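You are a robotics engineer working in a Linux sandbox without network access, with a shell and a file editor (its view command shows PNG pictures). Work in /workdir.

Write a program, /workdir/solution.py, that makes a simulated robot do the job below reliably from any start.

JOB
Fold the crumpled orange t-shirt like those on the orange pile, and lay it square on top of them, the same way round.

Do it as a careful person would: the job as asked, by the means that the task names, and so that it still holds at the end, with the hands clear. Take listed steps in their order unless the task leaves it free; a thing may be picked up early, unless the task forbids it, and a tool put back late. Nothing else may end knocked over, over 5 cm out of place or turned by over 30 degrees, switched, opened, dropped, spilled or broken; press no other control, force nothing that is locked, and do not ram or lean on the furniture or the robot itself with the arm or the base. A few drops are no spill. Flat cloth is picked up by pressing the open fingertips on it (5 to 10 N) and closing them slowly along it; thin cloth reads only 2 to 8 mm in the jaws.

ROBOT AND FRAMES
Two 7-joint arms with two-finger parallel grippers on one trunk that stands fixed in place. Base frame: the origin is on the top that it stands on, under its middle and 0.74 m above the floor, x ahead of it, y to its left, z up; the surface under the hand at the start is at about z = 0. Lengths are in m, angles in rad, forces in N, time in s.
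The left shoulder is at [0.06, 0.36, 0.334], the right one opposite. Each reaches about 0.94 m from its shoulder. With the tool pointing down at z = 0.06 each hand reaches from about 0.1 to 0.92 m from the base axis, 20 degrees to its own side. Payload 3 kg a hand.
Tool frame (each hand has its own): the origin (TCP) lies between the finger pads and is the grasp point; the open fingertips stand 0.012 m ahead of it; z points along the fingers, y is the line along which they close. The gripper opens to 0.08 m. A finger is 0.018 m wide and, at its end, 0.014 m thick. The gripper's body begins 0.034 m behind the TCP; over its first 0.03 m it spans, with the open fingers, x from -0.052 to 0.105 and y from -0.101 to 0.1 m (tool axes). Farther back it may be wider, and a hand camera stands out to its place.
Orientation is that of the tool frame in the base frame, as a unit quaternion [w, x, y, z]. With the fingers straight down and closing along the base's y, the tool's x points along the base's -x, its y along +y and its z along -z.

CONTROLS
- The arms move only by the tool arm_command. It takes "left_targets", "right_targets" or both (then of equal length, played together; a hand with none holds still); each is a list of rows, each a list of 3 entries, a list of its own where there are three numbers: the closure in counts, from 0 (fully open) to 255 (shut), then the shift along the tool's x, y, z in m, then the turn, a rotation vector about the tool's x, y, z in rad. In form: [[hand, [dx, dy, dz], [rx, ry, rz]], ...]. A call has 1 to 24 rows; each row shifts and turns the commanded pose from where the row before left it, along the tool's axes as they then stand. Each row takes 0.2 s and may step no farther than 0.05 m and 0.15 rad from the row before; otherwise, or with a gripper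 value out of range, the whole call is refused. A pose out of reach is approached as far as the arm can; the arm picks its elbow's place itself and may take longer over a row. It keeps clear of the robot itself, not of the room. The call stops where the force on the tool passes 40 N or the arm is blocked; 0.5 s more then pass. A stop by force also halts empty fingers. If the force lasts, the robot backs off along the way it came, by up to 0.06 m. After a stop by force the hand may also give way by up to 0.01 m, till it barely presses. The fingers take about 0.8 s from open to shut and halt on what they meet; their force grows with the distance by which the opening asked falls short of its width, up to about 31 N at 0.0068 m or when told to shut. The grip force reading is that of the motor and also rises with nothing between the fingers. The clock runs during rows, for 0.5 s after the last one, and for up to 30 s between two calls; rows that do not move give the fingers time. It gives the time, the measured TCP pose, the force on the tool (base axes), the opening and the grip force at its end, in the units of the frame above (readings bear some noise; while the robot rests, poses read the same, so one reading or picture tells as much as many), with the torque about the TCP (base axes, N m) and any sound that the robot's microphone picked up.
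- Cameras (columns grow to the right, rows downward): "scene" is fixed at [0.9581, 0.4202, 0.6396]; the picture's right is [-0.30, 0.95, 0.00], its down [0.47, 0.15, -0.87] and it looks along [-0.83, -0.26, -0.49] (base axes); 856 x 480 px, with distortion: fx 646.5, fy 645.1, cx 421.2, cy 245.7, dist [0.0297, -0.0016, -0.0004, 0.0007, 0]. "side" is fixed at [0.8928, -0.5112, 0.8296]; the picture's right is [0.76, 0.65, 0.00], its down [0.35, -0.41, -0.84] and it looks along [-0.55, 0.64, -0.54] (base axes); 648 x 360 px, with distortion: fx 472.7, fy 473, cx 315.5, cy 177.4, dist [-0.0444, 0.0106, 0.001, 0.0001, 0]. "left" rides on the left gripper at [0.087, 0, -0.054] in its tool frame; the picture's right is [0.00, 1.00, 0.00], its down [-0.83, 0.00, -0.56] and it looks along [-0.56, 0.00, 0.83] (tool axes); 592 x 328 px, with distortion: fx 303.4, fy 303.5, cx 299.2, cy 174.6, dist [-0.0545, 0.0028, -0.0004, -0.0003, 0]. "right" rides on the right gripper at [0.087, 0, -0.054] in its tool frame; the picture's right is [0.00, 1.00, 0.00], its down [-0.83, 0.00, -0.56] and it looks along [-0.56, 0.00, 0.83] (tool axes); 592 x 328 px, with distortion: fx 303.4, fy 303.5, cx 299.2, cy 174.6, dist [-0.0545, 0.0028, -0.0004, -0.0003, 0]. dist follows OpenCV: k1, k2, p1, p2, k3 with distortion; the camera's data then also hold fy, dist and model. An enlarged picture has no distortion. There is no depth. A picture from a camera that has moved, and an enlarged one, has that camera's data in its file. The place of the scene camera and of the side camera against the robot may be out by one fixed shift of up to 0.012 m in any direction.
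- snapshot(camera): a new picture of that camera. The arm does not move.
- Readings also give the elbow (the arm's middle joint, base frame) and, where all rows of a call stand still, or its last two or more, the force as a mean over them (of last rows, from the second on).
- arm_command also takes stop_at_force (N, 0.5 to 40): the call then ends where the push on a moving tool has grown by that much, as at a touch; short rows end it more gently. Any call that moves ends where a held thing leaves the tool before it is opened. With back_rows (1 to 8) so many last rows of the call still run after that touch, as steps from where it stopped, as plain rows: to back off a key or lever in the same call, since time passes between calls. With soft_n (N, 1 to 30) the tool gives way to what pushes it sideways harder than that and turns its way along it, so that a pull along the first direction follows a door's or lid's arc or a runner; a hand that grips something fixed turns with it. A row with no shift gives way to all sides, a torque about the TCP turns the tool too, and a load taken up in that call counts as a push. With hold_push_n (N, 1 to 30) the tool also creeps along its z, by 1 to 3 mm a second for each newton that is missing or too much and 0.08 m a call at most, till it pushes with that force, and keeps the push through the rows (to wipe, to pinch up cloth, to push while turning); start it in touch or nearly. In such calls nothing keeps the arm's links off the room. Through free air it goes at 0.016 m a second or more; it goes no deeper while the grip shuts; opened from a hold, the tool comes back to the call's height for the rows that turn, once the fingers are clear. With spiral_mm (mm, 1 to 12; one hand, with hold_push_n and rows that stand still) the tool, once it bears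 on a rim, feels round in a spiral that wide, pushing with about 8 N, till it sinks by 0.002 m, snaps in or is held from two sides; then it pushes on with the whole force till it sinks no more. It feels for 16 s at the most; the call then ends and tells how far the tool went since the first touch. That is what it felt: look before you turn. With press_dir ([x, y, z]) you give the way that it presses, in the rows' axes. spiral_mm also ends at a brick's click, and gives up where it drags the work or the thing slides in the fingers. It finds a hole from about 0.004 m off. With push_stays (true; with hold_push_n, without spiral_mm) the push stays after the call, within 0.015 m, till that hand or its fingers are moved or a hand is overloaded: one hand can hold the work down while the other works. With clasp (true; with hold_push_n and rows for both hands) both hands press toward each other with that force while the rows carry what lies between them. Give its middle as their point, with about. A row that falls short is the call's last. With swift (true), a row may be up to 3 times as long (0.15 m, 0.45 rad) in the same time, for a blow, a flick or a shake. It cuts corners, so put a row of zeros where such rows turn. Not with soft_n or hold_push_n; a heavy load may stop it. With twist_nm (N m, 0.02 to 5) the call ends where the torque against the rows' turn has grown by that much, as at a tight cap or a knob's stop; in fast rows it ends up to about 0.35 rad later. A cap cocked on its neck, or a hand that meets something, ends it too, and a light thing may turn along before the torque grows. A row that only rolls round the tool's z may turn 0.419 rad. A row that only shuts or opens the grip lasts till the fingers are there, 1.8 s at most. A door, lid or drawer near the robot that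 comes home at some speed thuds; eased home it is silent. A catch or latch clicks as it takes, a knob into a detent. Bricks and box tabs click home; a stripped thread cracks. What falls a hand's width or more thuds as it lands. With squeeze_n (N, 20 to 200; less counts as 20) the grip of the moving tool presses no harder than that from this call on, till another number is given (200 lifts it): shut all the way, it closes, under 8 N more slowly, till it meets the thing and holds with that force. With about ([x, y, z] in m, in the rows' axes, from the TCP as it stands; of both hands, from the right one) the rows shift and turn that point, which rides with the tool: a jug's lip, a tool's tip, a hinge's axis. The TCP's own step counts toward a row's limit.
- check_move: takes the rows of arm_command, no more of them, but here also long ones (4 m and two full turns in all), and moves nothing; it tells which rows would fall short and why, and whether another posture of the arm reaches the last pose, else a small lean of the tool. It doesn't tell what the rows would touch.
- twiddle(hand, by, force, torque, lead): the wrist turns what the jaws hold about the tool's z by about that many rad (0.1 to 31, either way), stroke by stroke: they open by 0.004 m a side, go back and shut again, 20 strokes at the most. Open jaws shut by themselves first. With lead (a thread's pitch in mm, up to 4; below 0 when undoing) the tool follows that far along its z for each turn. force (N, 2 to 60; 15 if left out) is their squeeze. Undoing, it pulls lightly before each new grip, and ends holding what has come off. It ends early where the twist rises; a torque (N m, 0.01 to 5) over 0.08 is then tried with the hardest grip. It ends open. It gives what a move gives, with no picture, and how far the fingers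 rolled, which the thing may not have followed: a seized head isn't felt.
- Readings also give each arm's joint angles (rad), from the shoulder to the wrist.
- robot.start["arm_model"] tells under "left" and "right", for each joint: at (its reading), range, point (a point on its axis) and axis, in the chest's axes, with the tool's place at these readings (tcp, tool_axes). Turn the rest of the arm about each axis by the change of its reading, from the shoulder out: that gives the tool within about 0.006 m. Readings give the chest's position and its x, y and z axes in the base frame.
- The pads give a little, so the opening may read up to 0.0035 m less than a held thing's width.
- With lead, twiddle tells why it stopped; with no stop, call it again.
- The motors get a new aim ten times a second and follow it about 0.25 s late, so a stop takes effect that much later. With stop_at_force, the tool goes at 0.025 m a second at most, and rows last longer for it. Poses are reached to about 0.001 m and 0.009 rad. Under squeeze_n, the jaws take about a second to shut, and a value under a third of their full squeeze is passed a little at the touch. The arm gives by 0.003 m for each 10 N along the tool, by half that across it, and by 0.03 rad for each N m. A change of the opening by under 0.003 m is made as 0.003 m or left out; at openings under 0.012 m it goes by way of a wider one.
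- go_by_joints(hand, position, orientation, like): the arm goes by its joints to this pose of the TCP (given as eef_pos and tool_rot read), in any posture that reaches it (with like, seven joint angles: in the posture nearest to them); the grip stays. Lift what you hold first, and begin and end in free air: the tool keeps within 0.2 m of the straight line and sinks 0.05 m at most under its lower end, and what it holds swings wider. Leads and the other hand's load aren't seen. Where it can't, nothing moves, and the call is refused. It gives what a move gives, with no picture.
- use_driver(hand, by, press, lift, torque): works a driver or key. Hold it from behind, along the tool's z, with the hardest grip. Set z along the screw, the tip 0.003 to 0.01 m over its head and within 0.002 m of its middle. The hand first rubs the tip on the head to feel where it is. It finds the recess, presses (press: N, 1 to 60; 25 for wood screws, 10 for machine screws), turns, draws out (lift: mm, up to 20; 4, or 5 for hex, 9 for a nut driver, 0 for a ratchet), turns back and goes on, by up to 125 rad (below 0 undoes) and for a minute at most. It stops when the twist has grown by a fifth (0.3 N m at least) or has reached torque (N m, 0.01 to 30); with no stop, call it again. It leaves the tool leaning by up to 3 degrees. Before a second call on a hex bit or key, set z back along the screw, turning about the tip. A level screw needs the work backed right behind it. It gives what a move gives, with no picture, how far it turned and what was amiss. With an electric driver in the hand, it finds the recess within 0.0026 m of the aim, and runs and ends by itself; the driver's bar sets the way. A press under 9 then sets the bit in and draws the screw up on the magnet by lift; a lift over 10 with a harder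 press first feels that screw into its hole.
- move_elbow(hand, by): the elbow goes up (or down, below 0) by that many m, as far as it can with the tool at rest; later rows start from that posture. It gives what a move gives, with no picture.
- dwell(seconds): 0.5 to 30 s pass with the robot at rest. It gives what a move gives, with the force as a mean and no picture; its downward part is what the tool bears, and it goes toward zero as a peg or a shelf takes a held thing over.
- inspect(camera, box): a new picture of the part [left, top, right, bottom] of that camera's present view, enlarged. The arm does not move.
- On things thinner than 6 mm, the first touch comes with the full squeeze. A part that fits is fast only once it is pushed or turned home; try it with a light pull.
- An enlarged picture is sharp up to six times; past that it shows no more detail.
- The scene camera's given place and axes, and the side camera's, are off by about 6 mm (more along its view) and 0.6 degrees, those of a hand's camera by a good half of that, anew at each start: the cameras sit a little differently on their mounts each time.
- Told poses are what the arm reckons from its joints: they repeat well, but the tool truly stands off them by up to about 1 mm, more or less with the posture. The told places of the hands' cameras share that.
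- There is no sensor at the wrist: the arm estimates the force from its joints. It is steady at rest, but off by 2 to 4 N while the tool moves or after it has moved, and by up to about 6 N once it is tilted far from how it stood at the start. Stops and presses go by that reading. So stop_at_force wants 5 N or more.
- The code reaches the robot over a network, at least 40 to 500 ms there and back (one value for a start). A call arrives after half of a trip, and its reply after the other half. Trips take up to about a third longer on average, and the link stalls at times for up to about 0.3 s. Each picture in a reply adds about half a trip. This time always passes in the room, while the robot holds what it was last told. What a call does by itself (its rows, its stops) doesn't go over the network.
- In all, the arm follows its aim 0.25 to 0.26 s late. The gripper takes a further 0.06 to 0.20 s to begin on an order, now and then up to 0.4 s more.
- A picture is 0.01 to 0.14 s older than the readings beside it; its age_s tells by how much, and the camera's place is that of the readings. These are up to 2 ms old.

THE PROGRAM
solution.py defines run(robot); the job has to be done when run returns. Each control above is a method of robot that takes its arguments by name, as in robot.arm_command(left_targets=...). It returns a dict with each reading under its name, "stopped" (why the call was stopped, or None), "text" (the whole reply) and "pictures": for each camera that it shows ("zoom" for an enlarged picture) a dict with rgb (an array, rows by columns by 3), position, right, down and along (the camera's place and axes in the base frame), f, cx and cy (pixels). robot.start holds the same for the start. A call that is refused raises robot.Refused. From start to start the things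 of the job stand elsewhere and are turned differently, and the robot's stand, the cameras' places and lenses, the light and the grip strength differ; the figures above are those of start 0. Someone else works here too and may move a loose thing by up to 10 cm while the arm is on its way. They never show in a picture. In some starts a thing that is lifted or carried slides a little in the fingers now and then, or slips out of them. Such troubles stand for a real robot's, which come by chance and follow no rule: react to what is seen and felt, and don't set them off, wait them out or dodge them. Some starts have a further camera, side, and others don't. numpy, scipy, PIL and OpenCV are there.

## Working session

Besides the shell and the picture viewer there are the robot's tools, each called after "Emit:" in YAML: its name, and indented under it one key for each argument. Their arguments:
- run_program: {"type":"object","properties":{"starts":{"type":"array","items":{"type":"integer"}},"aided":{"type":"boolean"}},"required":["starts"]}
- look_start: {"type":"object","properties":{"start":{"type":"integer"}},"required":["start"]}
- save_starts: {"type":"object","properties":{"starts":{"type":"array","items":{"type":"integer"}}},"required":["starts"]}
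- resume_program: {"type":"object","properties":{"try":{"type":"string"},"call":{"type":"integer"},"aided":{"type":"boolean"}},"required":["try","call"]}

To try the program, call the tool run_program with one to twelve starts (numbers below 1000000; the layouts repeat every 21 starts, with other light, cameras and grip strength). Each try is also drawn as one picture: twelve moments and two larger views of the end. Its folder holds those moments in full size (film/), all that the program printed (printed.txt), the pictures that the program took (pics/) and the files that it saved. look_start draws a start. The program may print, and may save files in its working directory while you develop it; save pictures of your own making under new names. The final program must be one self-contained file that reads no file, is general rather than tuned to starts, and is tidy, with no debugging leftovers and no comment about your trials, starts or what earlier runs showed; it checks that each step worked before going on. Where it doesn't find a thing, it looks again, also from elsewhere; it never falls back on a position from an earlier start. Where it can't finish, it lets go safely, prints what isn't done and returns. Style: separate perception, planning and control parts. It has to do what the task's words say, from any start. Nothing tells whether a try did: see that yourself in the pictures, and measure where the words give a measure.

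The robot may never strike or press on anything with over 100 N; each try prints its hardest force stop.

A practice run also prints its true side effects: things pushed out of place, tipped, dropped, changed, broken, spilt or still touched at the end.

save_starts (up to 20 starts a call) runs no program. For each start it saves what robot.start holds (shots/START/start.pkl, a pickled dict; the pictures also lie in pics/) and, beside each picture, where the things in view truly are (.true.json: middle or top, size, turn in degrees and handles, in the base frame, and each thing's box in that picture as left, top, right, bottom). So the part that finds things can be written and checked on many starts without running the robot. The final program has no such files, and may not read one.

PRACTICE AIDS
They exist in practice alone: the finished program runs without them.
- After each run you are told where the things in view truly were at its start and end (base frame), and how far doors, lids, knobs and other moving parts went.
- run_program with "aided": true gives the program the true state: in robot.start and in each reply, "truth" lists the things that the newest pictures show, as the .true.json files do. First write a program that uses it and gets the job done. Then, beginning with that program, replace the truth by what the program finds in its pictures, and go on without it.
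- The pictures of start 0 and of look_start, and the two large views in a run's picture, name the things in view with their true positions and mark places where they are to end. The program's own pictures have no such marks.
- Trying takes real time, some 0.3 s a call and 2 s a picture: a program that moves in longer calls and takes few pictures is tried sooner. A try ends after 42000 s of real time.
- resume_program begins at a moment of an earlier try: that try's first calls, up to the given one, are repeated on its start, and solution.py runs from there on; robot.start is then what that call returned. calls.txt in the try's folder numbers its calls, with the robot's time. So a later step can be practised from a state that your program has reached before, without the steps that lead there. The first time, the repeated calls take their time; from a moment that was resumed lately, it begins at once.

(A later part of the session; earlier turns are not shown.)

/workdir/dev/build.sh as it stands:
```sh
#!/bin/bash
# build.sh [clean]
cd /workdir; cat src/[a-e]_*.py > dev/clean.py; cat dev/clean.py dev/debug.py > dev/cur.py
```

```bash
cd /workdir; dev/build.sh; time timeout 550 python3 dev/runlocal.py 3 4 -k "dict(bendk=0.014)"; for i in 3 4; do cat local/$i/printed.txt local/$i/warn.txt | head -12; grep -v '^        \|settle\|_send.* ok \|survey' local/$i/log.txt | cut -c1-250; done; python3 dev/tp.py /tmp/a.png local/3 local/4 >/dev/null
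```

```text
4 sim 197s busy 192s real 278s {'ok': False, 'edges': [391, -450, 186, -621], 'neck': [289, -538], 'top': 1.022, 'zmax': 0.033} warn 1 | RuntimeError: shirt lost or time up shot(camera,camera if camera in SIDES else 'left')
                                   ~~~~~~^^^^^^^^^^^^^^^^^^^^^^^^^^^^^^^^^^^^^^^^^^^^^^
  File "/workdir/dev/mock.py", line 211, in shot
    s.begin(); pic=s.picture(k,box_); s.wait(s.trip); s.npic+=1
    ~~~~~~~^^
  File "/workdir/dev/mock.py", line 162, in begin
    if s.c.x[:,2].max()<-.3 or np.ptp(s.c.x[:,:3],axis=0).max()<.08 or s.t>400: raise RuntimeError('shirt lost or time up')
                                                                                ^^^^^^^^^^^^^^^^^^^^^^^^^^^^^^^^^^^^^^^^^^^
RuntimeError: shirt lost or time up

3 sim 385s busy 336s real 461s {'ok': False, 'edges': [323, -401, 117, -566], 'neck': [223, -492], 'top': 0.003, 'zmax': 0.033} warn 3 | RuntimeError: shirt lost or time up shot(camera,camera if camera in SIDES else 'left')
                                   ~~~~~~^^^^^^^^^^^^^^^^^^^^^^^^^^^^^^^^^^^^^^^^^^^^^^
  File "/workdir/dev/mock.py", line 211, in shot
    s.begin(); pic=s.picture(k,box_); s.wait(s.trip); s.npic+=1
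    ~~~~~~~^^
  File "/workdir/dev/mock.py", line 162, in begin
    if s.c.x[:,2].max()<-.3 or np.ptp(s.c.x[:,:3],axis=0).max()<.08 or s.t>400: raise RuntimeError('shirt lost or time up')
                                                                                ^^^^^^^^^^^^^^^^^^^^^^^^^^^^^^^^^^^^^^^^^^^
RuntimeError: shirt lost or time up

Trying again: a hand fell short
Trying again: a hand fell short
Trying again: a hand fell short
shot(camera,camera if camera in SIDES else 'left')
                                   ~~~~~~^^^^^^^^^^^^^^^^^^^^^^^^^^^^^^^^^^^^^^^^^^^^^^
  File "/workdir/dev/mock.py", line 211, in shot
    s.begin(); pic=s.picture(k,box_); s.wait(s.trip); s.npic+=1
    ~~~~~~~^^
  File "/workdir/dev/mock.py", line 162, in begin
    if s.c.x[:,2].max()<-.3 or np.ptp(s.c.x[:,:3],axis=0).max()<.08 or s.t>400: raise RuntimeError('shirt lost or time up')
                                                                                ^^^^^^^^^^^^^^^^^^^^^^^^^^^^^^^^^^^^^^^^^^^
RuntimeError: shirt lost or time up
   fit ok cost 0.0 n=12 T=4 worst [0.0, 0.0, 0.0, 0.0, 0.0, 0.0] at leg 0.5 cpu 0.1
>> untangle t=1.9
   fit ok cost 8.6 n=27 T=30 worst [0.9, 1.0, 0.0, 0.0, 0.0, 0.0, 0.0, 0.0] at leg 7.2 cpu 0.7
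   fit ok cost 0.0 n=21 T=21 worst [0.0, 0.0, 0.0, 0.0, 0.0, 0.0, 0.0, 0.0] at leg 7.2 cpu 0.2
   spread {'left': [0.494, -0.019]} (Hold(span=np.float64(0.421143517543847), taut=0.6, depth=0.27, leftmost=0.3, bias=0.0),) cpu 0.0
   fit ok cost 0.1 n=64 T=42 worst [0.0, 0.0, 0.0, 0.0, 0.0, 0.0, 0.0, 0.0] at leg 9.0 cpu 0.9
   _send 2 rows t=43.7 real=24 SHORT touch {'stop_at_force': 5}
   stretch 0.570 of 0.600 cpu 1.7
   __init__ area 0.54 open 0 misfit 2.9 uneven 48 left -1 teal 0.0011 lie [0.52, -0.24, 5.76, 0.47, 0.1, 0.04, -0.0, -0.03] [('h', 1, [0.612, -0.316], 0.1), ('h', -1, [0.37, -0.156], 0.1), ('s', 1, [0.362, -0.04], 0.5), ('s', -1, [0.468, 0.194], 0.4)
>> lay_again t=52.4
   spread {'left': [0.384, -0.037], 'right': [0.607, -0.295]} (Hold(span=0.28, taut=0.36, depth=0.495, leftmost=0.245, bias=0.02),) cpu 0.0
   fit ok cost 0.1 n=76 T=39 worst [0.0, 0.0, 0.0, 0.0, 0.0, 0.0, 0.0, 0.0] at leg 4.0 cpu 0.4
   stretch 0.360 of 0.360 cpu 0.9
   __init__ area 0.89 open 1 misfit 10.9 uneven 20 left -1 teal 0.0000 lie [0.57, -0.22, 0.32, 0.0, 1.0, 0.03, 0.0, 0.0] [('h', 1, [0.692, -0.178], 1.8), ('h', -1, [0.438, -0.26], 3.2), ('s', 1, [0.692, 0.184], 0.6), ('s', -1, [0.216, 0.038], 0.6)] c
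>> lay_again t=74.9
   spread {'left': [0.238, 0.039], 'right': [0.441, -0.238]} (Hold(span=0.28, taut=0.36, depth=0.495, leftmost=0.245, bias=0.02),) cpu 0.0
   fit ok cost 28.8 n=76 T=38 worst [2.2, 1.0, 0.0, 0.0, 0.0, 0.0, 0.0, 0.6] at leg 4.0 cpu 1.8
   stretch 0.360 of 0.360 cpu 0.9
   __init__ area 0.86 open 1 misfit 14.5 uneven 35 left 1 teal 0.0033 lie [0.58, -0.24, 0.35, 0.0, 1.0, 0.03, 0.0, 0.0] [('h', 1, [0.688, -0.158], 10.4), ('h', -1, [0.462, -0.248], 3.8), ('s', 1, [0.704, 0.176], 1.0), ('s', -1, [0.24, 0.008], 0.8)] c
>> lay_again t=99.9
   spread {'left': [0.262, 0.012], 'right': [0.467, -0.227]} (Hold(span=0.28, taut=0.36, depth=0.495, leftmost=0.245, bias=0.02),) cpu 0.0
   fit ok cost 6.5 n=76 T=38 worst [1.2, 0.0, 0.0, 0.0, 0.0, 0.0, 0.0, 0.9] at leg 4.0 cpu 3.0
   stretch 0.360 of 0.360 cpu 1.7
   __init__ area 0.80 open 0 misfit 7.0 uneven 62 left -1 teal 0.0000 lie [0.64, -0.26, 0.35, -0.48, 0.02, -0.0, 0.01, 0.16] [('h', 1, [0.432, -0.198], 23.1), ('h', -1, [0.508, -0.29], 1.9), ('s', 1, [0.708, 0.166], 2.3), ('s', -1, [0.266, -0.016], 0
>> lay_again t=124.3
   spread {'left': [0.288, -0.013], 'right': [0.51, -0.268]} (Hold(span=0.28, taut=0.36, depth=0.495, leftmost=0.245, bias=0.02),) cpu 0.0
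   fit ok cost 12.2 n=76 T=39 worst [0.2, 0.3, 0.0, 0.0, 0.0, 0.0, 0.0, 1.0] at leg 9.0 cpu 1.6
   _send 9 rows t=135.8 real=65 SHORT None {}
   fit ok cost 0.1 n=12 T=3 worst [0.1, 0.0, 0.0, 0.0, 0.0, 0.0, 0.0, 0.0] at leg 2.0 cpu 0.0
   _send 5 rows t=137.0 real=66 SHORT None {}
   fit ok cost 0.1 n=12 T=3 worst [0.0, 0.0, 0.0, 0.0, 0.0, 0.0, 0.0, 0.0] at leg 2.0 cpu 0.0
   _send 4 rows t=138.2 real=66 SHORT None {}
   fit ok cost 0.1 n=12 T=3 worst [0.0, 0.0, 0.0, 0.0, 0.0, 0.0, 0.0, 0.0] at leg 2.0 cpu 0.0
   fit ok cost 0.0 n=18 T=9 worst [0.0, 0.0, 0.0, 0.0, 0.0, 0.0, 0.0, 0.0] at leg 1.0 cpu 0.0
   __init__ area 0.52 open 0 misfit 5.6 uneven 47 left 1 teal 0.0000 lie [0.49, 0.15, 2.63, 1.02, 0.17, 0.05, 0.02, 0.14] [('h', 1, [0.334, 0.194], 8.4), ('h', -1, [0.644, 0.084], 2.3), ('s', 1, [0.508, 0.19], 4.1), ('s', -1, [0.524, -0.256], 11.2)] 
>> lay_again t=147.4
   spread {'left': [0.34, 0.173], 'right': [0.504, 0.168]} (Hold(span=0.28, taut=0.36, depth=0.495, leftmost=0.27, bias=-0.02),) cpu 0.0
   fit ok cost 19.9 n=76 T=43 worst [0.6, 0.3, 0.4, 0.0, 0.0, 0.0, 0.0, 0.0] at leg 4.0 cpu 4.8
   _send 1 rows t=166.6 real=89 SHORT touch {'stop_at_force': 5}
   stretch 0.327 of 0.360 cpu 1.4
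   __init__ area 0.73 open 0 misfit 8.2 uneven 156 left -1 teal 0.0000 lie [0.47, -0.17, -0.3, 1.82, 0.31, -0.0, -0.02, -0.12] [('h', 1, [0.64, -0.222], 2.9), ('h', -1, [0.29, -0.096], 0.8), ('s', 1, [0.74, 0.082], 28.8), ('s', -1, [0.304, 0.026], 8.
>> lay_again t=177.0
>> untangle t=177.0
   fit ok cost 0.2 n=27 T=30 worst [0.0, 0.2, 0.0, 0.0, 0.0, 0.0, 0.0, 0.0] at leg 9.0 cpu 0.2
   fit ok cost 0.4 n=21 T=21 worst [0.1, 0.1, 0.0, 0.0, 0.0, 0.0, 0.0, 0.0] at leg 5.0 cpu 0.1
   spread {'left': [0.484, -0.144]} (Hold(span=np.float64(0.3169648511057167), taut=0.6, depth=0.27, leftmost=0.3, bias=0.0),) cpu 0.0
   fit ok cost 0.0 n=64 T=44 worst [0.0, 0.0, 0.0, 0.0, 0.0, 0.0, 0.0, 0.0] at leg 9.0 cpu 1.0
   _send 4 rows t=219.7 real=117 SHORT touch {'stop_at_force': 5}
   stretch 0.470 of 0.600 cpu 3.1
   __init__ area 0.35 open 0 misfit 7.1 uneven 90 left 0 teal 0.0000 lie [0.65, -0.05, 1.43, 1.87, 0.17, 0.17, -0.03, -0.18] [('h', 1, [0.658, 0.106], 1.3), ('h', -1, [0.606, -0.234], 24.9), ('s', 1, [0.468, 0.152], 30.9), ('s', -1, [0.606, -0.234], 
>> lay_again t=232.2
>> untangle t=232.2
   fit ok cost 0.2 n=27 T=29 worst [0.0, 0.2, 0.0, 0.0, 0.0, 0.0, 0.0, 0.0] at leg 9.0 cpu 0.3
   fit ok cost 2.1 n=21 T=21 worst [0.2, 0.0, 0.0, 0.0, 0.0, 0.0, 0.0, 0.0] at leg 2.3 cpu 0.2
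   spread {'left': [0.395, -0.169]} (Hold(span=np.float64(0.2869041217435664), taut=0.6, depth=0.27, leftmost=0.3, bias=0.0),) cpu 0.0
   fit ok cost 0.0 n=64 T=50 worst [0.0, 0.0, 0.0, 0.0, 0.0, 0.0, 0.0, 0.0] at leg 4.0 cpu 1.2
   _send 4 rows t=274.5 real=164 SHORT touch {'stop_at_force': 5}
   stretch 0.437 of 0.600 cpu 4.8
>> untangle t=281.1
   fit ok cost 0.4 n=27 T=29 worst [0.0, 0.0, 0.0, 0.0, 0.0, 0.0, 0.0, 0.0] at leg 7.2 cpu 0.2
   fit ok cost 0.6 n=21 T=21 worst [0.1, 0.0, 0.0, 0.0, 0.0, 0.0, 0.0, 0.0] at leg 5.0 cpu 0.2
   spread {'left': [0.358, -0.174]} (Hold(span=np.float64(0.2930932063191658), taut=0.6, depth=0.27, leftmost=0.3, bias=0.0),) cpu 0.0
   fit ok cost 0.0 n=64 T=50 worst [0.0, 0.0, 0.0, 0.0, 0.0, 0.0, 0.0, 0.0] at leg 9.0 cpu 0.6
   _send 4 rows t=321.6 real=204 SHORT touch {'stop_at_force': 5}
   stretch 0.419 of 0.600 cpu 3.0
>> untangle t=330.3
   fit ok cost 0.2 n=27 T=29 worst [0.0, 0.2, 0.0, 0.0, 0.0, 0.0, 0.0, 0.0] at leg 9.0 cpu 0.4
   fit ok cost 0.8 n=21 T=22 worst [0.1, 0.1, 0.0, 0.0, 0.0, 0.0, 0.0, 0.0] at leg 5.0 cpu 0.1
   spread {'left': [0.425, -0.25]} (Hold(span=np.float64(0.28), taut=0.6, depth=0.27, leftmost=0.3, bias=0.0),) cpu 0.0
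   fit ok cost 5.1 n=64 T=50 worst [0.1, 0.0, 0.2, 0.0, 0.0, 0.0, 0.0, 0.1] at leg 3.0 cpu 1.4
   _send 4 rows t=372.0 real=337 SHORT touch {'stop_at_force': 5}
   stretch 0.382 of 0.600 cpu 30.0
Trying again: the left hand holds no cloth
shot(camera,camera if camera in SIDES else 'left')
                                   ~~~~~~^^^^^^^^^^^^^^^^^^^^^^^^^^^^^^^^^^^^^^^^^^^^^^
  File "/workdir/dev/mock.py", line 211, in shot
    s.begin(); pic=s.picture(k,box_); s.wait(s.trip); s.npic+=1
    ~~~~~~~^^
  File "/workdir/dev/mock.py", line 162, in begin
    if s.c.x[:,2].max()<-.3 or np.ptp(s.c.x[:,:3],axis=0).max()<.08 or s.t>400: raise RuntimeError('shirt lost or time up')
                                                                                ^^^^^^^^^^^^^^^^^^^^^^^^^^^^^^^^^^^^^^^^^^^
RuntimeError: shirt lost or time up

call 76 t=187.9: left torn out   fit ok cost 0.0 n=12 T=4 worst [0.0, 0.0, 0.0, 0.0, 0.0, 0.0] at leg 0.5 cpu 0.1
>> untangle t=1.7
   fit ok cost 0.5 n=27 T=27 worst [0.1, 0.0, 0.0, 0.0, 0.0, 0.0, 0.0, 0.0] at leg 5.0 cpu 0.3
   fit ok cost 0.6 n=21 T=21 worst [0.1, 0.0, 0.0, 0.0, 0.0, 0.0, 0.0, 0.0] at leg 5.0 cpu 0.1
   spread {'left': [0.443, -0.158]} (Hold(span=np.float64(0.3011087446581062), taut=0.6, depth=0.27, leftmost=0.3, bias=0.0),) cpu 0.0
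   fit ok cost 0.0 n=64 T=50 worst [0.0, 0.0, 0.0, 0.0, 0.0, 0.0, 0.0, 0.0] at leg 9.0 cpu 0.9
   _send 4 rows t=39.2 real=21 SHORT touch {'stop_at_force': 5}
   stretch 0.402 of 0.600 cpu 2.3
>> untangle t=45.5
   fit ok cost 1.3 n=27 T=30 worst [0.2, 0.1, 0.0, 0.0, 0.0, 0.0, 0.0, 0.0] at leg 5.0 cpu 0.4
   fit ok cost 0.3 n=21 T=21 worst [0.1, 0.0, 0.0, 0.0, 0.0, 0.0, 0.0, 0.0] at leg 5.0 cpu 0.2
   spread {'left': [0.366, -0.177]} (Hold(span=np.float64(0.2929445785729975), taut=0.6, depth=0.27, leftmost=0.3, bias=0.0),) cpu 0.0
   fit ok cost 0.0 n=64 T=48 worst [0.0, 0.0, 0.0, 0.0, 0.0, 0.0, 0.0, 0.0] at leg 0.2 cpu 1.7
   _send 4 rows t=85.2 real=54 SHORT touch {'stop_at_force': 5}
   stretch 0.448 of 0.600 cpu 2.7
>> untangle t=93.3
   fit ok cost 0.2 n=27 T=29 worst [0.1, 0.1, 0.0, 0.0, 0.0, 0.0, 0.0, 0.0] at leg 9.0 cpu 0.4
   fit ok cost 0.6 n=21 T=21 worst [0.1, 0.0, 0.0, 0.0, 0.0, 0.0, 0.0, 0.0] at leg 5.0 cpu 0.2
   spread {'left': [0.429, -0.142]} (Hold(span=np.float64(0.31353041281895855), taut=0.6, depth=0.27, leftmost=0.3, bias=0.0),) cpu 0.0
   fit ok cost 0.0 n=64 T=50 worst [0.0, 0.0, 0.0, 0.0, 0.0, 0.0, 0.0, 0.0] at leg 9.0 cpu 1.3
   _send 4 rows t=132.1 real=91 SHORT touch {'stop_at_force': 5}
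   stretch 0.443 of 0.600 cpu 2.7
>> untangle t=143.9
   fit ok cost 0.3 n=27 T=28 worst [0.1, 0.2, 0.0, 0.0, 0.0, 0.0, 0.0, 0.0] at leg 9.0 cpu 0.2
   fit ok cost 2.6 n=21 T=22 worst [0.0, 0.0, 0.0, 0.0, 0.0, 0.0, 0.0, 0.0] at leg 1.0 cpu 0.1
   spread {'left': [0.408, -0.186]} (Hold(span=np.float64(0.28), taut=0.6, depth=0.27, leftmost=0.3, bias=0.0),) cpu 0.0
   fit ok cost 0.1 n=64 T=50 worst [0.0, 0.0, 0.0, 0.0, 0.0, 0.0, 0.0, 0.0] at leg 4.0 cpu 1.4
   _send 4 rows t=181.4 real=151 SHORT touch {'stop_at_force': 5}
   stretch 0.327 of 0.600 cpu 6.9
   fit ok cost 0.0 n=18 T=9 worst [0.0, 0.0, 0.0, 0.0, 0.0, 0.0, 0.0, 0.0] at leg 1.0 cpu 0.1
   fit ok cost 0.0 n=12 T=2 worst [0.0, 0.0, 0.0, 0.0, 0.0, 0.0, 0.0, 0.0] at leg 1.0 cpu 0.1
real	7m41.839s
user	12m11.086s
sys	0m2.902s
```

```bash
cd /workdir; wc -l src/*.py dev/*.py; cat dev/build.sh; cat src/a_head.py; cat dev/debug.py
```

```text
    78 src/a_head.py
   301 src/b_percept.py
   491 src/c_plan.py
   116 src/d_control.py
   214 src/e_job.py
  1200 dev/clean.py
   175 dev/cloth.py
  1243 dev/cur.py
    43 dev/debug.py
    16 dev/e1.py
    25 dev/e2.py
    90 dev/e3.py
    53 dev/e4.py
    28 dev/geo.py
   169 dev/jit.py
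    58 dev/kin.py
    55 dev/lib0.py
   223 dev/mock.py
    19 dev/runlocal.py
     8 dev/sheet.py
    77 dev/study.py
    12 dev/t.py
    15 dev/tops.py
    35 dev/tp.py
  4744 total
#!/bin/bash
# build.sh [clean]
cd /workdir; cat src/[a-e]_*.py > dev/clean.py; cat dev/clean.py dev/debug.py > dev/cur.py
"""Fold a crumpled t-shirt like those on its pile and lay it on top of them.

The shirt is hung up until two far corners are in the hands, then laid down again and again
by a pair of its corners until it lies flat and face down. Its sides are folded in, its hem is
folded up to the collar, and the packet is turned over onto the pile.

Parts: perception (pictures to outlines), planning (outlines to routes of the hands),
control (routes to robot calls) and the job, which looks after every step.
"""
import itertools
from dataclasses import dataclass, field

import cv2
import numpy as np
from scipy import ndimage
from scipy.spatial.transform import Rotation

SIDES = ('left', 'right')
SIGN = {'left': 1.0, 'right': -1.0}
AHEAD = np.array([1.0, 0.0])
LEFTWARD = np.array([0.0, 1.0])

# Half of the shirt's pattern: across from its middle and up from its hem, in m.
PATTERN = {'hem': (0.175, 0.0), 'armpit': (0.175, 0.275), 'cuff': (0.214, 0.263),
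           'sleeve': (0.268, 0.353), 'shoulder': (0.160, 0.428), 'neck': (0.056, 0.475),
           'neckline': (0.025, 0.456)}
LENGTH = PATTERN['neck'][1]
PRINT_CENTRE = np.array([0.0, 0.297])
PRINT_RADIUS = 0.043
PRINT_AREA = 0.0046


def unit(vector):
    return vector / max(np.linalg.norm(vector), 1e-9)


def heading(vector):
    return np.arctan2(vector[1], vector[0])


def direction(angle):
    return np.stack([np.cos(angle), np.sin(angle)], -1)


def turned(points, angle):
    """Points of the plane, turned about the origin."""
    cos, sin = np.cos(angle), np.sin(angle)
    x, y = points[..., 0], points[..., 1]
    return np.stack([cos * x - sin * y, sin * x + cos * y], -1)


def wrapped(angle):
    return (angle + np.pi) % (2 * np.pi) - np.pi


def minimise(residuals, starts, probe, rounds):
    """Damped least squares from many starts at once. Gives the results and their costs.

    residuals maps (..., n) to (..., m); probe holds a small step for each of the n unknowns.
    """
    best, count = np.array(starts, float), len(probe)
    offsets = np.vstack([np.zeros(count), np.diag(probe)])
    for _ in range(rounds):
        values = residuals(best[:, None] + offsets)
        slope = values[:, 1:] - values[:, :1]
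        curvature, gradient = slope @ slope.swapaxes(1, 2), slope @ values[:, 0, :, None]
        ridge = curvature.trace(axis1=1, axis2=2)[:, None, None] / count * np.eye(count)
        steps = [-share * np.linalg.solve(curvature + damping * ridge + 1e-12 * np.eye(count),
                                          gradient)[..., 0] * probe
                 for damping, share in ((1e-5, 1.0), (1e-5, 0.4), (0.01, 1.0), (0.3, 1.0))]
        trials = best[:, None] + np.stack([np.zeros_like(best)] + steps, 1)
        costs = (residuals(trials) ** 2).sum(-1)
        best = trials[np.arange(len(best)), costs.argmin(1)]
        if (costs.min(1) > 0.98 * costs[:, 0]).all():
            break
    return best, costs.min(1)




# ---- development only
import time as _time, pickle as _pickle
_LOG = open('log.txt', 'w', buffering=1)
def log(*a): print(*a, file=_LOG)
def _r(v, n=3): return np.round(np.asarray(v, float), n).tolist()
def _wrap(cls, name, show=None):
    old = getattr(cls, name)
    def new(self, *a, **k):
        t = _time.process_time()
        if cls is Job: log('>>', name, 't=%.1f' % self.hands.state['clock'])
        out = old(self, *a, **k)
        if show: log('  ', name, show(self, out, a, k), 'cpu %.1f' % (_time.process_time() - t))
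        return out
    setattr(cls, name, new)
def _sent(self, out, a, k):
    s = self.state; T = s.get('truth', []); T = T if isinstance(T, list) else T.get('things', [])
    t = [{k: v for k, v in t.items() if k in ('own_corners', 'neck', 'top_z')} for t in T if t['name'] == 'orange t-shirt']
    return '%d rows t=%.1f real=%.0f %s %s' % (len(a[0]), s['clock'], _time.time() - _T0, 'ok' if out else 'SHORT ' + str(s['stopped'])[:90], k) + ''.join(
        '\n        %s p=%s F=%s w=%.4f q=%s' % (h[0], _r(s[h + '_eef_pos']), _r(s[h + '_wrist_force'], 1), s[h + '_width'], _r(s[h + '_joint angles'], 1)) for h in SIDES if h in a[0][0]) + ('\n        %s' % t if t and _TRUTH else '')
def _fit(self, out, a, k):
    tr = self.worst
    return '%s cost %.1f n=%d T=%d worst %s at leg %.1f' % ('ok' if out else 'NONE', self.route.cost, self.free.sum(), len(self.times), _r(tr.max(0), 1), self.times[tr.max(1).argmax()])
_T0 = _time.time(); _TRUTH = False
_wrap(Hands, '_send', _sent); _wrap(RouteFitter, 'fit', _fit)
_wrap(Hands, 'settle', lambda s, o, a, k: '%s t=%.1f q=%s p=%s' % (a[0], s.state['clock'], _r(s.state[a[0] + '_joint angles'], 1), _r(s.aim[a[0]])))
_wrap(Hands, 'stretch', lambda s, o, a, k: '%.3f of %.3f' % (o, a[0]))
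_wrap(Shirt, '__init__', lambda s, o, a, k: 'area %.2f open %d misfit %.1f uneven %.0f left %d teal %.4f lie %s %s' % (s.region.area / SHIRT.area, s.open, s.misfit * 1e3, s.unevenness() * 1e3, s.left, len(a[1]) * CELL ** 2, _r(s.lie, 2), [(n[0], g, _r(c.point), _r(c.doubt, 1)) for n in ('hem', 'sleeve') for g in (1, -1) for c in [s.corner(n, g)]]))
_wrap(Job, 'survey', lambda s, o, a, k: 'pile %s %.1f %s print %s' % (_r(s.pile.centre), np.degrees(s.pile.angle), _r(s.pile.size), _r(s.pile_print)))
_wrap(Job, 'measure', lambda s, o, a, k: '%s %.1f %s out %.3f' % (_r(o.centre), np.degrees(o.angle), _r(o.size), o.distance(a[0].outline).max()))
for _n in ('untangle', 'lay_again', 'fold_in_half', 'place'): _wrap(Job, _n)
_wrap(Job, 'fold_side', lambda s, o, a, k: 'aim %s got %s' % (_r(a[2]), _r(o)))
_wrap(Planner, 'spread', lambda s, o, a, k: '%s %s' % ({h: _r(p.point) for h, p in a[0].items()}, a[2:]))
_advance = Job.advance
def _limited(self):
    if _time.time() - _T0 > _LIMIT: raise SystemExit
    return _advance(self)
Job.advance = _limited; _LIMIT = 6000
_run = run
def run(robot):
    try: _run(robot)
    except SystemExit: print('time limit')
```

```bash
cd /workdir; cat src/e_job.py; cat src/d_control.py
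```

```text
# ======================================================================== the job

PACKET = np.array([0.24, 0.21])     # length and width of a folded shirt
SIDE_LOOPS = np.array([0.003, 0.018])    # how far inside its aim a side's crease ends, at the hem and the sleeve
TOLERANCE = 0.035
HEM_SHORT = 0.05                    # the hem is let go that far before the collar
FOLD_SHORT = 0.045                  # the packet's fold is let go that far before the pile's edge


class Job:
    MOST_MOVES = 14

    def __init__(self, robot):
        self.hands = Hands(robot)
        self.planner = self.pile = self.pile_print = None
        self.times_face_down = 0

    # ---- looking

    def look(self, shift=0.0):
        goals = Planner.look_keys(shift)
        if any(abs(self.hands.aim[side] - goals[side].wanted).max() > 0.01 for side in SIDES):
            self.hands.follow(self.fitted(Planner.to_look(self.hands.aim, shift)).legs)
        for side in SIDES:
            self.hands.settle(side, goals[side].wanted)
        return View(self.hands.pictures(SIDES))

    def survey(self):
        """Finds the pile and the shirt beside it, looking from other places too if need be."""
        for shift in (0.0, 0.12, -0.12):
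            view = self.look(shift)
            pile = find_pile(view)
            if pile:
                self.pile, self.pile_print = pile
                self.planner = Planner(self.pile)
            found = self.pile and find_shirt(view, self.pile)
            if found:
                return found
        raise Mishap('the shirt is not to be seen beside its pile')

    def fitted(self, route):
        if not self.hands.fit(route, self.pile):
            raise Mishap('the arms cannot follow the route')
        return route

    def take(self, route, sides):
        """Reaches for the cloth, pinches it and lifts it."""
        self.hands.follow(route.stage('reach'))
        self.hands.pinch(sides)
        self.hands.follow(route.stage('lift'))
        self.hands.require_hold(sides)

    # ---- spreading the shirt

    def trailing_end(self):
        found = find_shirt(View(self.hands.pictures(['left'])), self.pile)
        if not found:
            raise Mishap('the trailing cloth is not to be seen')
        end = found[0].farthest(LEFTWARD)
        return Spot.at_corner(end, found[0].inward(end, radius=0.06))

    def untangle(self, region):
        """Whatever it hangs from, the lowest point of a shirt is a corner. Twice over, that gives
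        two corners far apart, by which it is laid down with a single crease.
        """
        spread = np.linalg.eigh(np.cov(region.points.T))[1][:, 1]
        end = region.farthest(spread * -np.sign(spread[1]))
        spot = Spot(end + 0.025 * region.inward(end), region.inward(end), opening=OPEN)
        for let_go in (True, False):
            route = self.fitted(self.planner.trail(spot, let_go))
            self.take(route, ['right'])
            self.hands.follow(route.stage('lay', 'leave'))
            spot = self.trailing_end()
        self.hands.require_hold(['right'])
        held = self.hands.places['right']
        length = held[2] + np.linalg.norm(held[:2] - spot.point)
        hold = Hold(span=np.clip(0.85 * length, 0.28, 0.47), taut=0.6, depth=0.27, leftmost=0.3)
        self.hang_and_lay(self.fitted(self.planner.spread({'left': spot}, self.hands.places, hold)), ['left'], hold)

    def hang_and_lay(self, route, sides, hold):
        self.take(route, sides)
        route.widen(self.hands.stretch(hold.taut) - 0.012 - hold.span)
        self.lay(route)

    def lay(self, route):
        self.hands.follow(route.stage('lay'))
        self.hands.require_hold(SIDES)
        self.hands.follow(route.stage('leave', 'return'))

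    def lay_again(self, shirt):
        """Lays the shirt down by the best pair of its corners that can be taken. Tells whether there was one."""
        if not shirt.open and shirt.misfit > 0.008:
            return False
        for corners, hold in corner_pairs(shirt):
            spots = {side: Spot.at_corner(corner.point, corner.inward) for side, corner in corners.items()}
            route = self.planner.spread(spots, self.hands.places, hold)
            if self.hands.fit(route, self.pile):
                self.hang_and_lay(route, SIDES, hold)
                return True
        return False

    # ---- folding it

    def carry(self, routes):
        """Follows the first of some routes that the arms can follow, from the pinch to its end."""
        route = next((route for route in routes if self.hands.fit(route, self.pile)), None)
        if not route:
            raise Mishap('the arms cannot follow the route')
        self.take(route, SIDES)
        self.lay(route)

    def fold_side(self, shirt, sign, widths):
        """Folds a side in, to reach so far from the shirt's middle at the hem and at the sleeve.

        Gives how far it reaches there in the end.
        """
        hem, sleeve = (shirt.corner(name, sign) for name in ('hem', 'sleeve'))
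        if max(hem.doubt, sleeve.doubt) > 8:
            raise Mishap('a corner is not where it was')
        origin, up = shirt.point(0, 0), shirt.up
        outward = unit(shirt.point(sign, 0) - origin)
        spots = [Spot.at_corner(hem.point, unit(up - outward)), Spot.at_corner(sleeve.point, sleeve.inward)]
        ends = [spot.point - 2 * outward * ((spot.point - origin) @ outward - crease)
                for spot, crease in zip(spots, widths + SIDE_LOOPS)]
        turns = [wrapped(heading(up + outward) - heading(up - outward)), 0.0]
        natural = 1 if hem.point[1] > sleeve.point[1] else -1
        self.carry(self.planner.fold(*(dict(zip(SIDES[::order], part)) for part in (spots, ends, turns)))
                   for order in (natural, -natural))
        shirt.region = self.survey()[0]
        return np.array([shirt.region.reach(origin + up * along, outward, 0.03) for along in (0.06, 0.36)])

    def measure(self, region, angle, size, tolerance):
        box = Box.around(region.points, square_heading(region.points, angle), trim=0.03)
        if (abs(box.size - size) > tolerance).any() or box.distance(region.outline).max() > tolerance:
            raise Mishap(f'the folded shirt measures {box.size[0]:.3f} by {box.size[1]:.3f} m')
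        return box

    def end_spots(self, region, box, across, height):
        """Two spots on the edge of a folded shirt's lower end, with the jaws closing across that edge."""
        up, spots = direction(box.angle), {}
        for side in SIDES:
            inside = box.point(0, SIGN[side] * across)
            edge = inside - up * region.reach(inside, -up, 0.01)
            spots[side] = Spot(edge + 0.015 * up, direction(box.angle - SIGN[side] * np.pi / 2), height)
        return spots

    def fold_in_half(self, region, strip):
        up = direction(strip.angle)
        spots = list(self.end_spots(region, strip, strip.size[1] / 2 - 0.028, 0.003).values())
        ends = [spot.point + up * ((region.farthest(up) - spot.point) @ up - HEM_SHORT) for spot in spots]
        self.carry(self.planner.fold(*(dict(zip(SIDES[::order], part)) for part in (spots, ends, (0, 0))))
                   for order in (1, -1))

    def fold(self, shirt):
        """Folds both sides in, the far one first, and the hem up to the collar."""
        far = 1 if shirt.point(1, 0)[0] > shirt.point(-1, 0)[0] else -1
        half = np.full(2, PACKET[1] / 2)
        reached = self.fold_side(shirt, far, half)
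        self.fold_side(shirt, -far, half - 0.7 * np.clip(reached - half, -0.02, 0.02))
        strip = self.measure(shirt.region, heading(shirt.up), [LENGTH - 0.01, PACKET[1]], TOLERANCE)
        self.fold_in_half(shirt.region, strip)
        region = self.survey()[0]
        return region, self.measure(region, strip.angle, PACKET, TOLERANCE)

    def place(self, region, packet):
        spots = self.end_spots(region, packet, 0.068, 0.008)
        end = self.pile.point(packet.size[0] / 2 - FOLD_SHORT, 0)
        nearer = unit(self.hands.model.shoulders[1, :2] - end)
        self.carry(self.planner.turn_onto_pile(spots, packet, end + nearer * shortfall)
                   for shortfall in (0.0, 0.015, 0.03, 0.045))

    # ---- the whole

    def recover(self):
        """Puts down what the hands hold."""
        holding = [side for side in SIDES if self.hands.holds(side)]
        if holding and max(self.hands.places[side][2] for side in holding) > 0.08:
            route = self.planner.put_down(self.hands.aim, holding)
            self.hands.fit(route, self.pile)
            self.hands.follow(route.legs)

    def allowed_unevenness(self):
        """A little more is put up with each time that the shirt has come to lie face down."""
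        self.times_face_down += 1
        return min(0.012 + 0.006 * self.times_face_down, 0.03)

    def advance(self):
        """Makes the next move that the shirt's state calls for. Tells whether the job is done."""
        region, teal = self.survey()
        shirt = Shirt(region, teal) if region.area > 0.33 * SHIRT.area else None
        if shirt and shirt.open and shirt.left == -1 and shirt.unevenness() < self.allowed_unevenness():
            self.place(*self.fold(shirt))
            self.look()
            return True
        if not (shirt and self.lay_again(shirt)):
            self.untangle(region)
        return False

    def run(self):
        problem = 'the shirt does not come to lie flat'
        for _ in range(self.MOST_MOVES):
            try:
                self.recover()
                if self.advance():
                    print('The shirt lies folded on its pile.')
                    return
            except Mishap as mishap:
                problem = mishap
                print('Trying again:', mishap)
        print('Not done: the shirt is not folded on its pile;', problem)


def run(robot):
    Job(robot).run()
# ======================================================================== control

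class Mishap(Exception):
    """A move didn't work out; the job has to look again."""


class Hands:
    """Sends routes to the robot and checks what comes of them."""
    ROW_TIME = 0.2
    MOST_ROWS = 24

    def __init__(self, robot):
        self.robot, self.state = robot, robot.start
        self.model = ArmModel(robot.start)
        self.aim = {side: self._measured(side) for side in SIDES}
        self.opening = {side: min(self.state[side + '_width'], OPEN) for side in SIDES}

    def _measured(self, side):
        w, x, y, z = self.state[side + '_tool_rot']
        axes = Rotation.from_quat([x, y, z, w]).as_matrix()
        return self.model.pose_of(side, np.array(self.state[side + '_eef_pos']), axes, self.state[side + '_joint angles'])

    @property
    def places(self):
        return {side: self.aim[side][:3].copy() for side in SIDES}

    def fit(self, route, pile):
        joints = np.array([self.state[side + '_joint angles'] for side in SIDES])
        return RouteFitter(self.model, route, [self.aim[side] for side in SIDES], joints, pile).fit()

    def _send(self, rows, **options):
        """Plays rows, each {side: (pose, opening)}. Tells whether the hands came to their end."""
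        targets, largest = {}, 0.0
        for side in rows[0]:
            poses = np.array([self.aim[side]] + [row[side][0] for row in rows])
            axes = attitude(poses[:, 3], poses[:, 4:])
            shifts = np.einsum('rji,rj->ri', axes[:-1], np.diff(poses[:, :3], axis=0))
            turns = Rotation.from_matrix(axes[:-1].swapaxes(1, 2) @ axes[1:]).as_rotvec()
            largest = max(largest, np.linalg.norm(shifts, axis=1).max() / 0.05, np.linalg.norm(turns, axis=1).max() / 0.15)
            targets[side + '_targets'] = [[round(255 * (1 - row[side][1] / OPEN)), shift.round(6).tolist(), turn.round(6).tolist()]
                                          for row, shift, turn in zip(rows, shifts, turns)]
        if largest > 0.99:
            options['swift'] = True
        self.state = self.robot.arm_command(**targets, **options)
        arrived = not self.state['stopped']
        for side, (pose, opening) in rows[-1].items():
            self.aim[side], self.opening[side] = pose, opening
            off = self._measured(side) - pose
            arrived &= np.linalg.norm(off[:3]) < 0.02 and abs(wrapped(off[3])) + np.linalg.norm(off[4:]) < 0.15
        if not arrived or 'hold_push_n' in options:
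            self.aim.update({side: self._measured(side) for side in rows[0]})
        return arrived

    def _rows(self, legs):
        now = {side: (self.aim[side], self.opening[side]) for side in SIDES if any(side in leg.keys for leg in legs)}
        rows = []
        for leg in legs:
            steps = {side: pose - now[side][0] for side, pose in leg.poses.items()}
            haste = 1.6 if leg.ease else 1.0
            count = max(int(np.ceil(max(np.linalg.norm(step[:3]) / min(leg.speed * self.ROW_TIME, 0.14 / haste),
                                        (abs(step[3]) + np.linalg.norm(step[4:])) * haste / 0.4, 1e-3)))
                        for step in steps.values())
            shares = np.arange(1, count + 1) / count
            for share in (1 - np.cos(np.pi * shares)) / 2 if leg.ease else shares:
                rows.append({side: (pose + share * steps[side], opening if leg.opening is None else leg.opening)
                             if side in steps else (pose, opening) for side, (pose, opening) in now.items()})
            now = rows[-1]
        return rows

    def follow(self, legs):
        rows = self._rows(legs)
        for first in range(0, len(rows), self.MOST_ROWS):
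            if not self._send(rows[first:first + self.MOST_ROWS]):
                raise Mishap(self.state['stopped'] or 'a hand fell short')

    def settle(self, side, pose):
        """Takes an empty hand to a pose in free air, in a plain posture: elbows drift round in time."""
        joints = self.state[side + '_joint angles']
        if abs(joints[2]) < 0.3 and abs(self.aim[side] - pose).max() < 0.01:
            return
        x, y, z, w = Rotation.from_matrix(attitude(pose[3], pose[4:])).as_quat().tolist()
        try:
            self.state = self.robot.go_by_joints(hand=side, position=pose[:3].tolist(), orientation=[w, x, y, z],
                                                 like=self.model.plain_posture(side, pose[:3], joints))
        except self.robot.Refused:
            return
        self.aim[side] = self._measured(side)

    def holds(self, side):
        return self.opening[side] == 0 and self.state[side + '_width'] > 0.0006

    def require_hold(self, sides):
        for side in sides:
            if not self.holds(side):
                raise Mishap(f'the {side} hand holds no cloth')

    def pinch(self, sides):
        """Presses the open fingertips on the cloth and shuts them along it."""
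        rest = {side: (self.aim[side], self.opening[side]) for side in sides}
        self._send([rest] * 4 + [{side: (self.aim[side], 0.0) for side in sides}], hold_push_n=7)
        self.require_hold(sides)

    def stretch(self, most):
        """Moves the hands apart till the cloth between them is taut. Gives their distance then."""
        apart = self.aim['left'][:3] - self.aim['right'][:3]
        step = np.append(unit(apart) * max(most - np.linalg.norm(apart), 0.002) / 2, np.zeros(3))
        count = int(np.ceil(np.linalg.norm(step) / 0.045))
        self._send([{side: (self.aim[side] + SIGN[side] * step * (row + 1) / count, 0.0) for side in SIDES}
                    for row in range(count)], stop_at_force=5)
        self.require_hold(SIDES)
        return np.linalg.norm(self.aim['left'][:3] - self.aim['right'][:3])

    def pictures(self, sides):
        return [self.robot.snapshot(camera=side)['pictures'][side] for side in sides]
```

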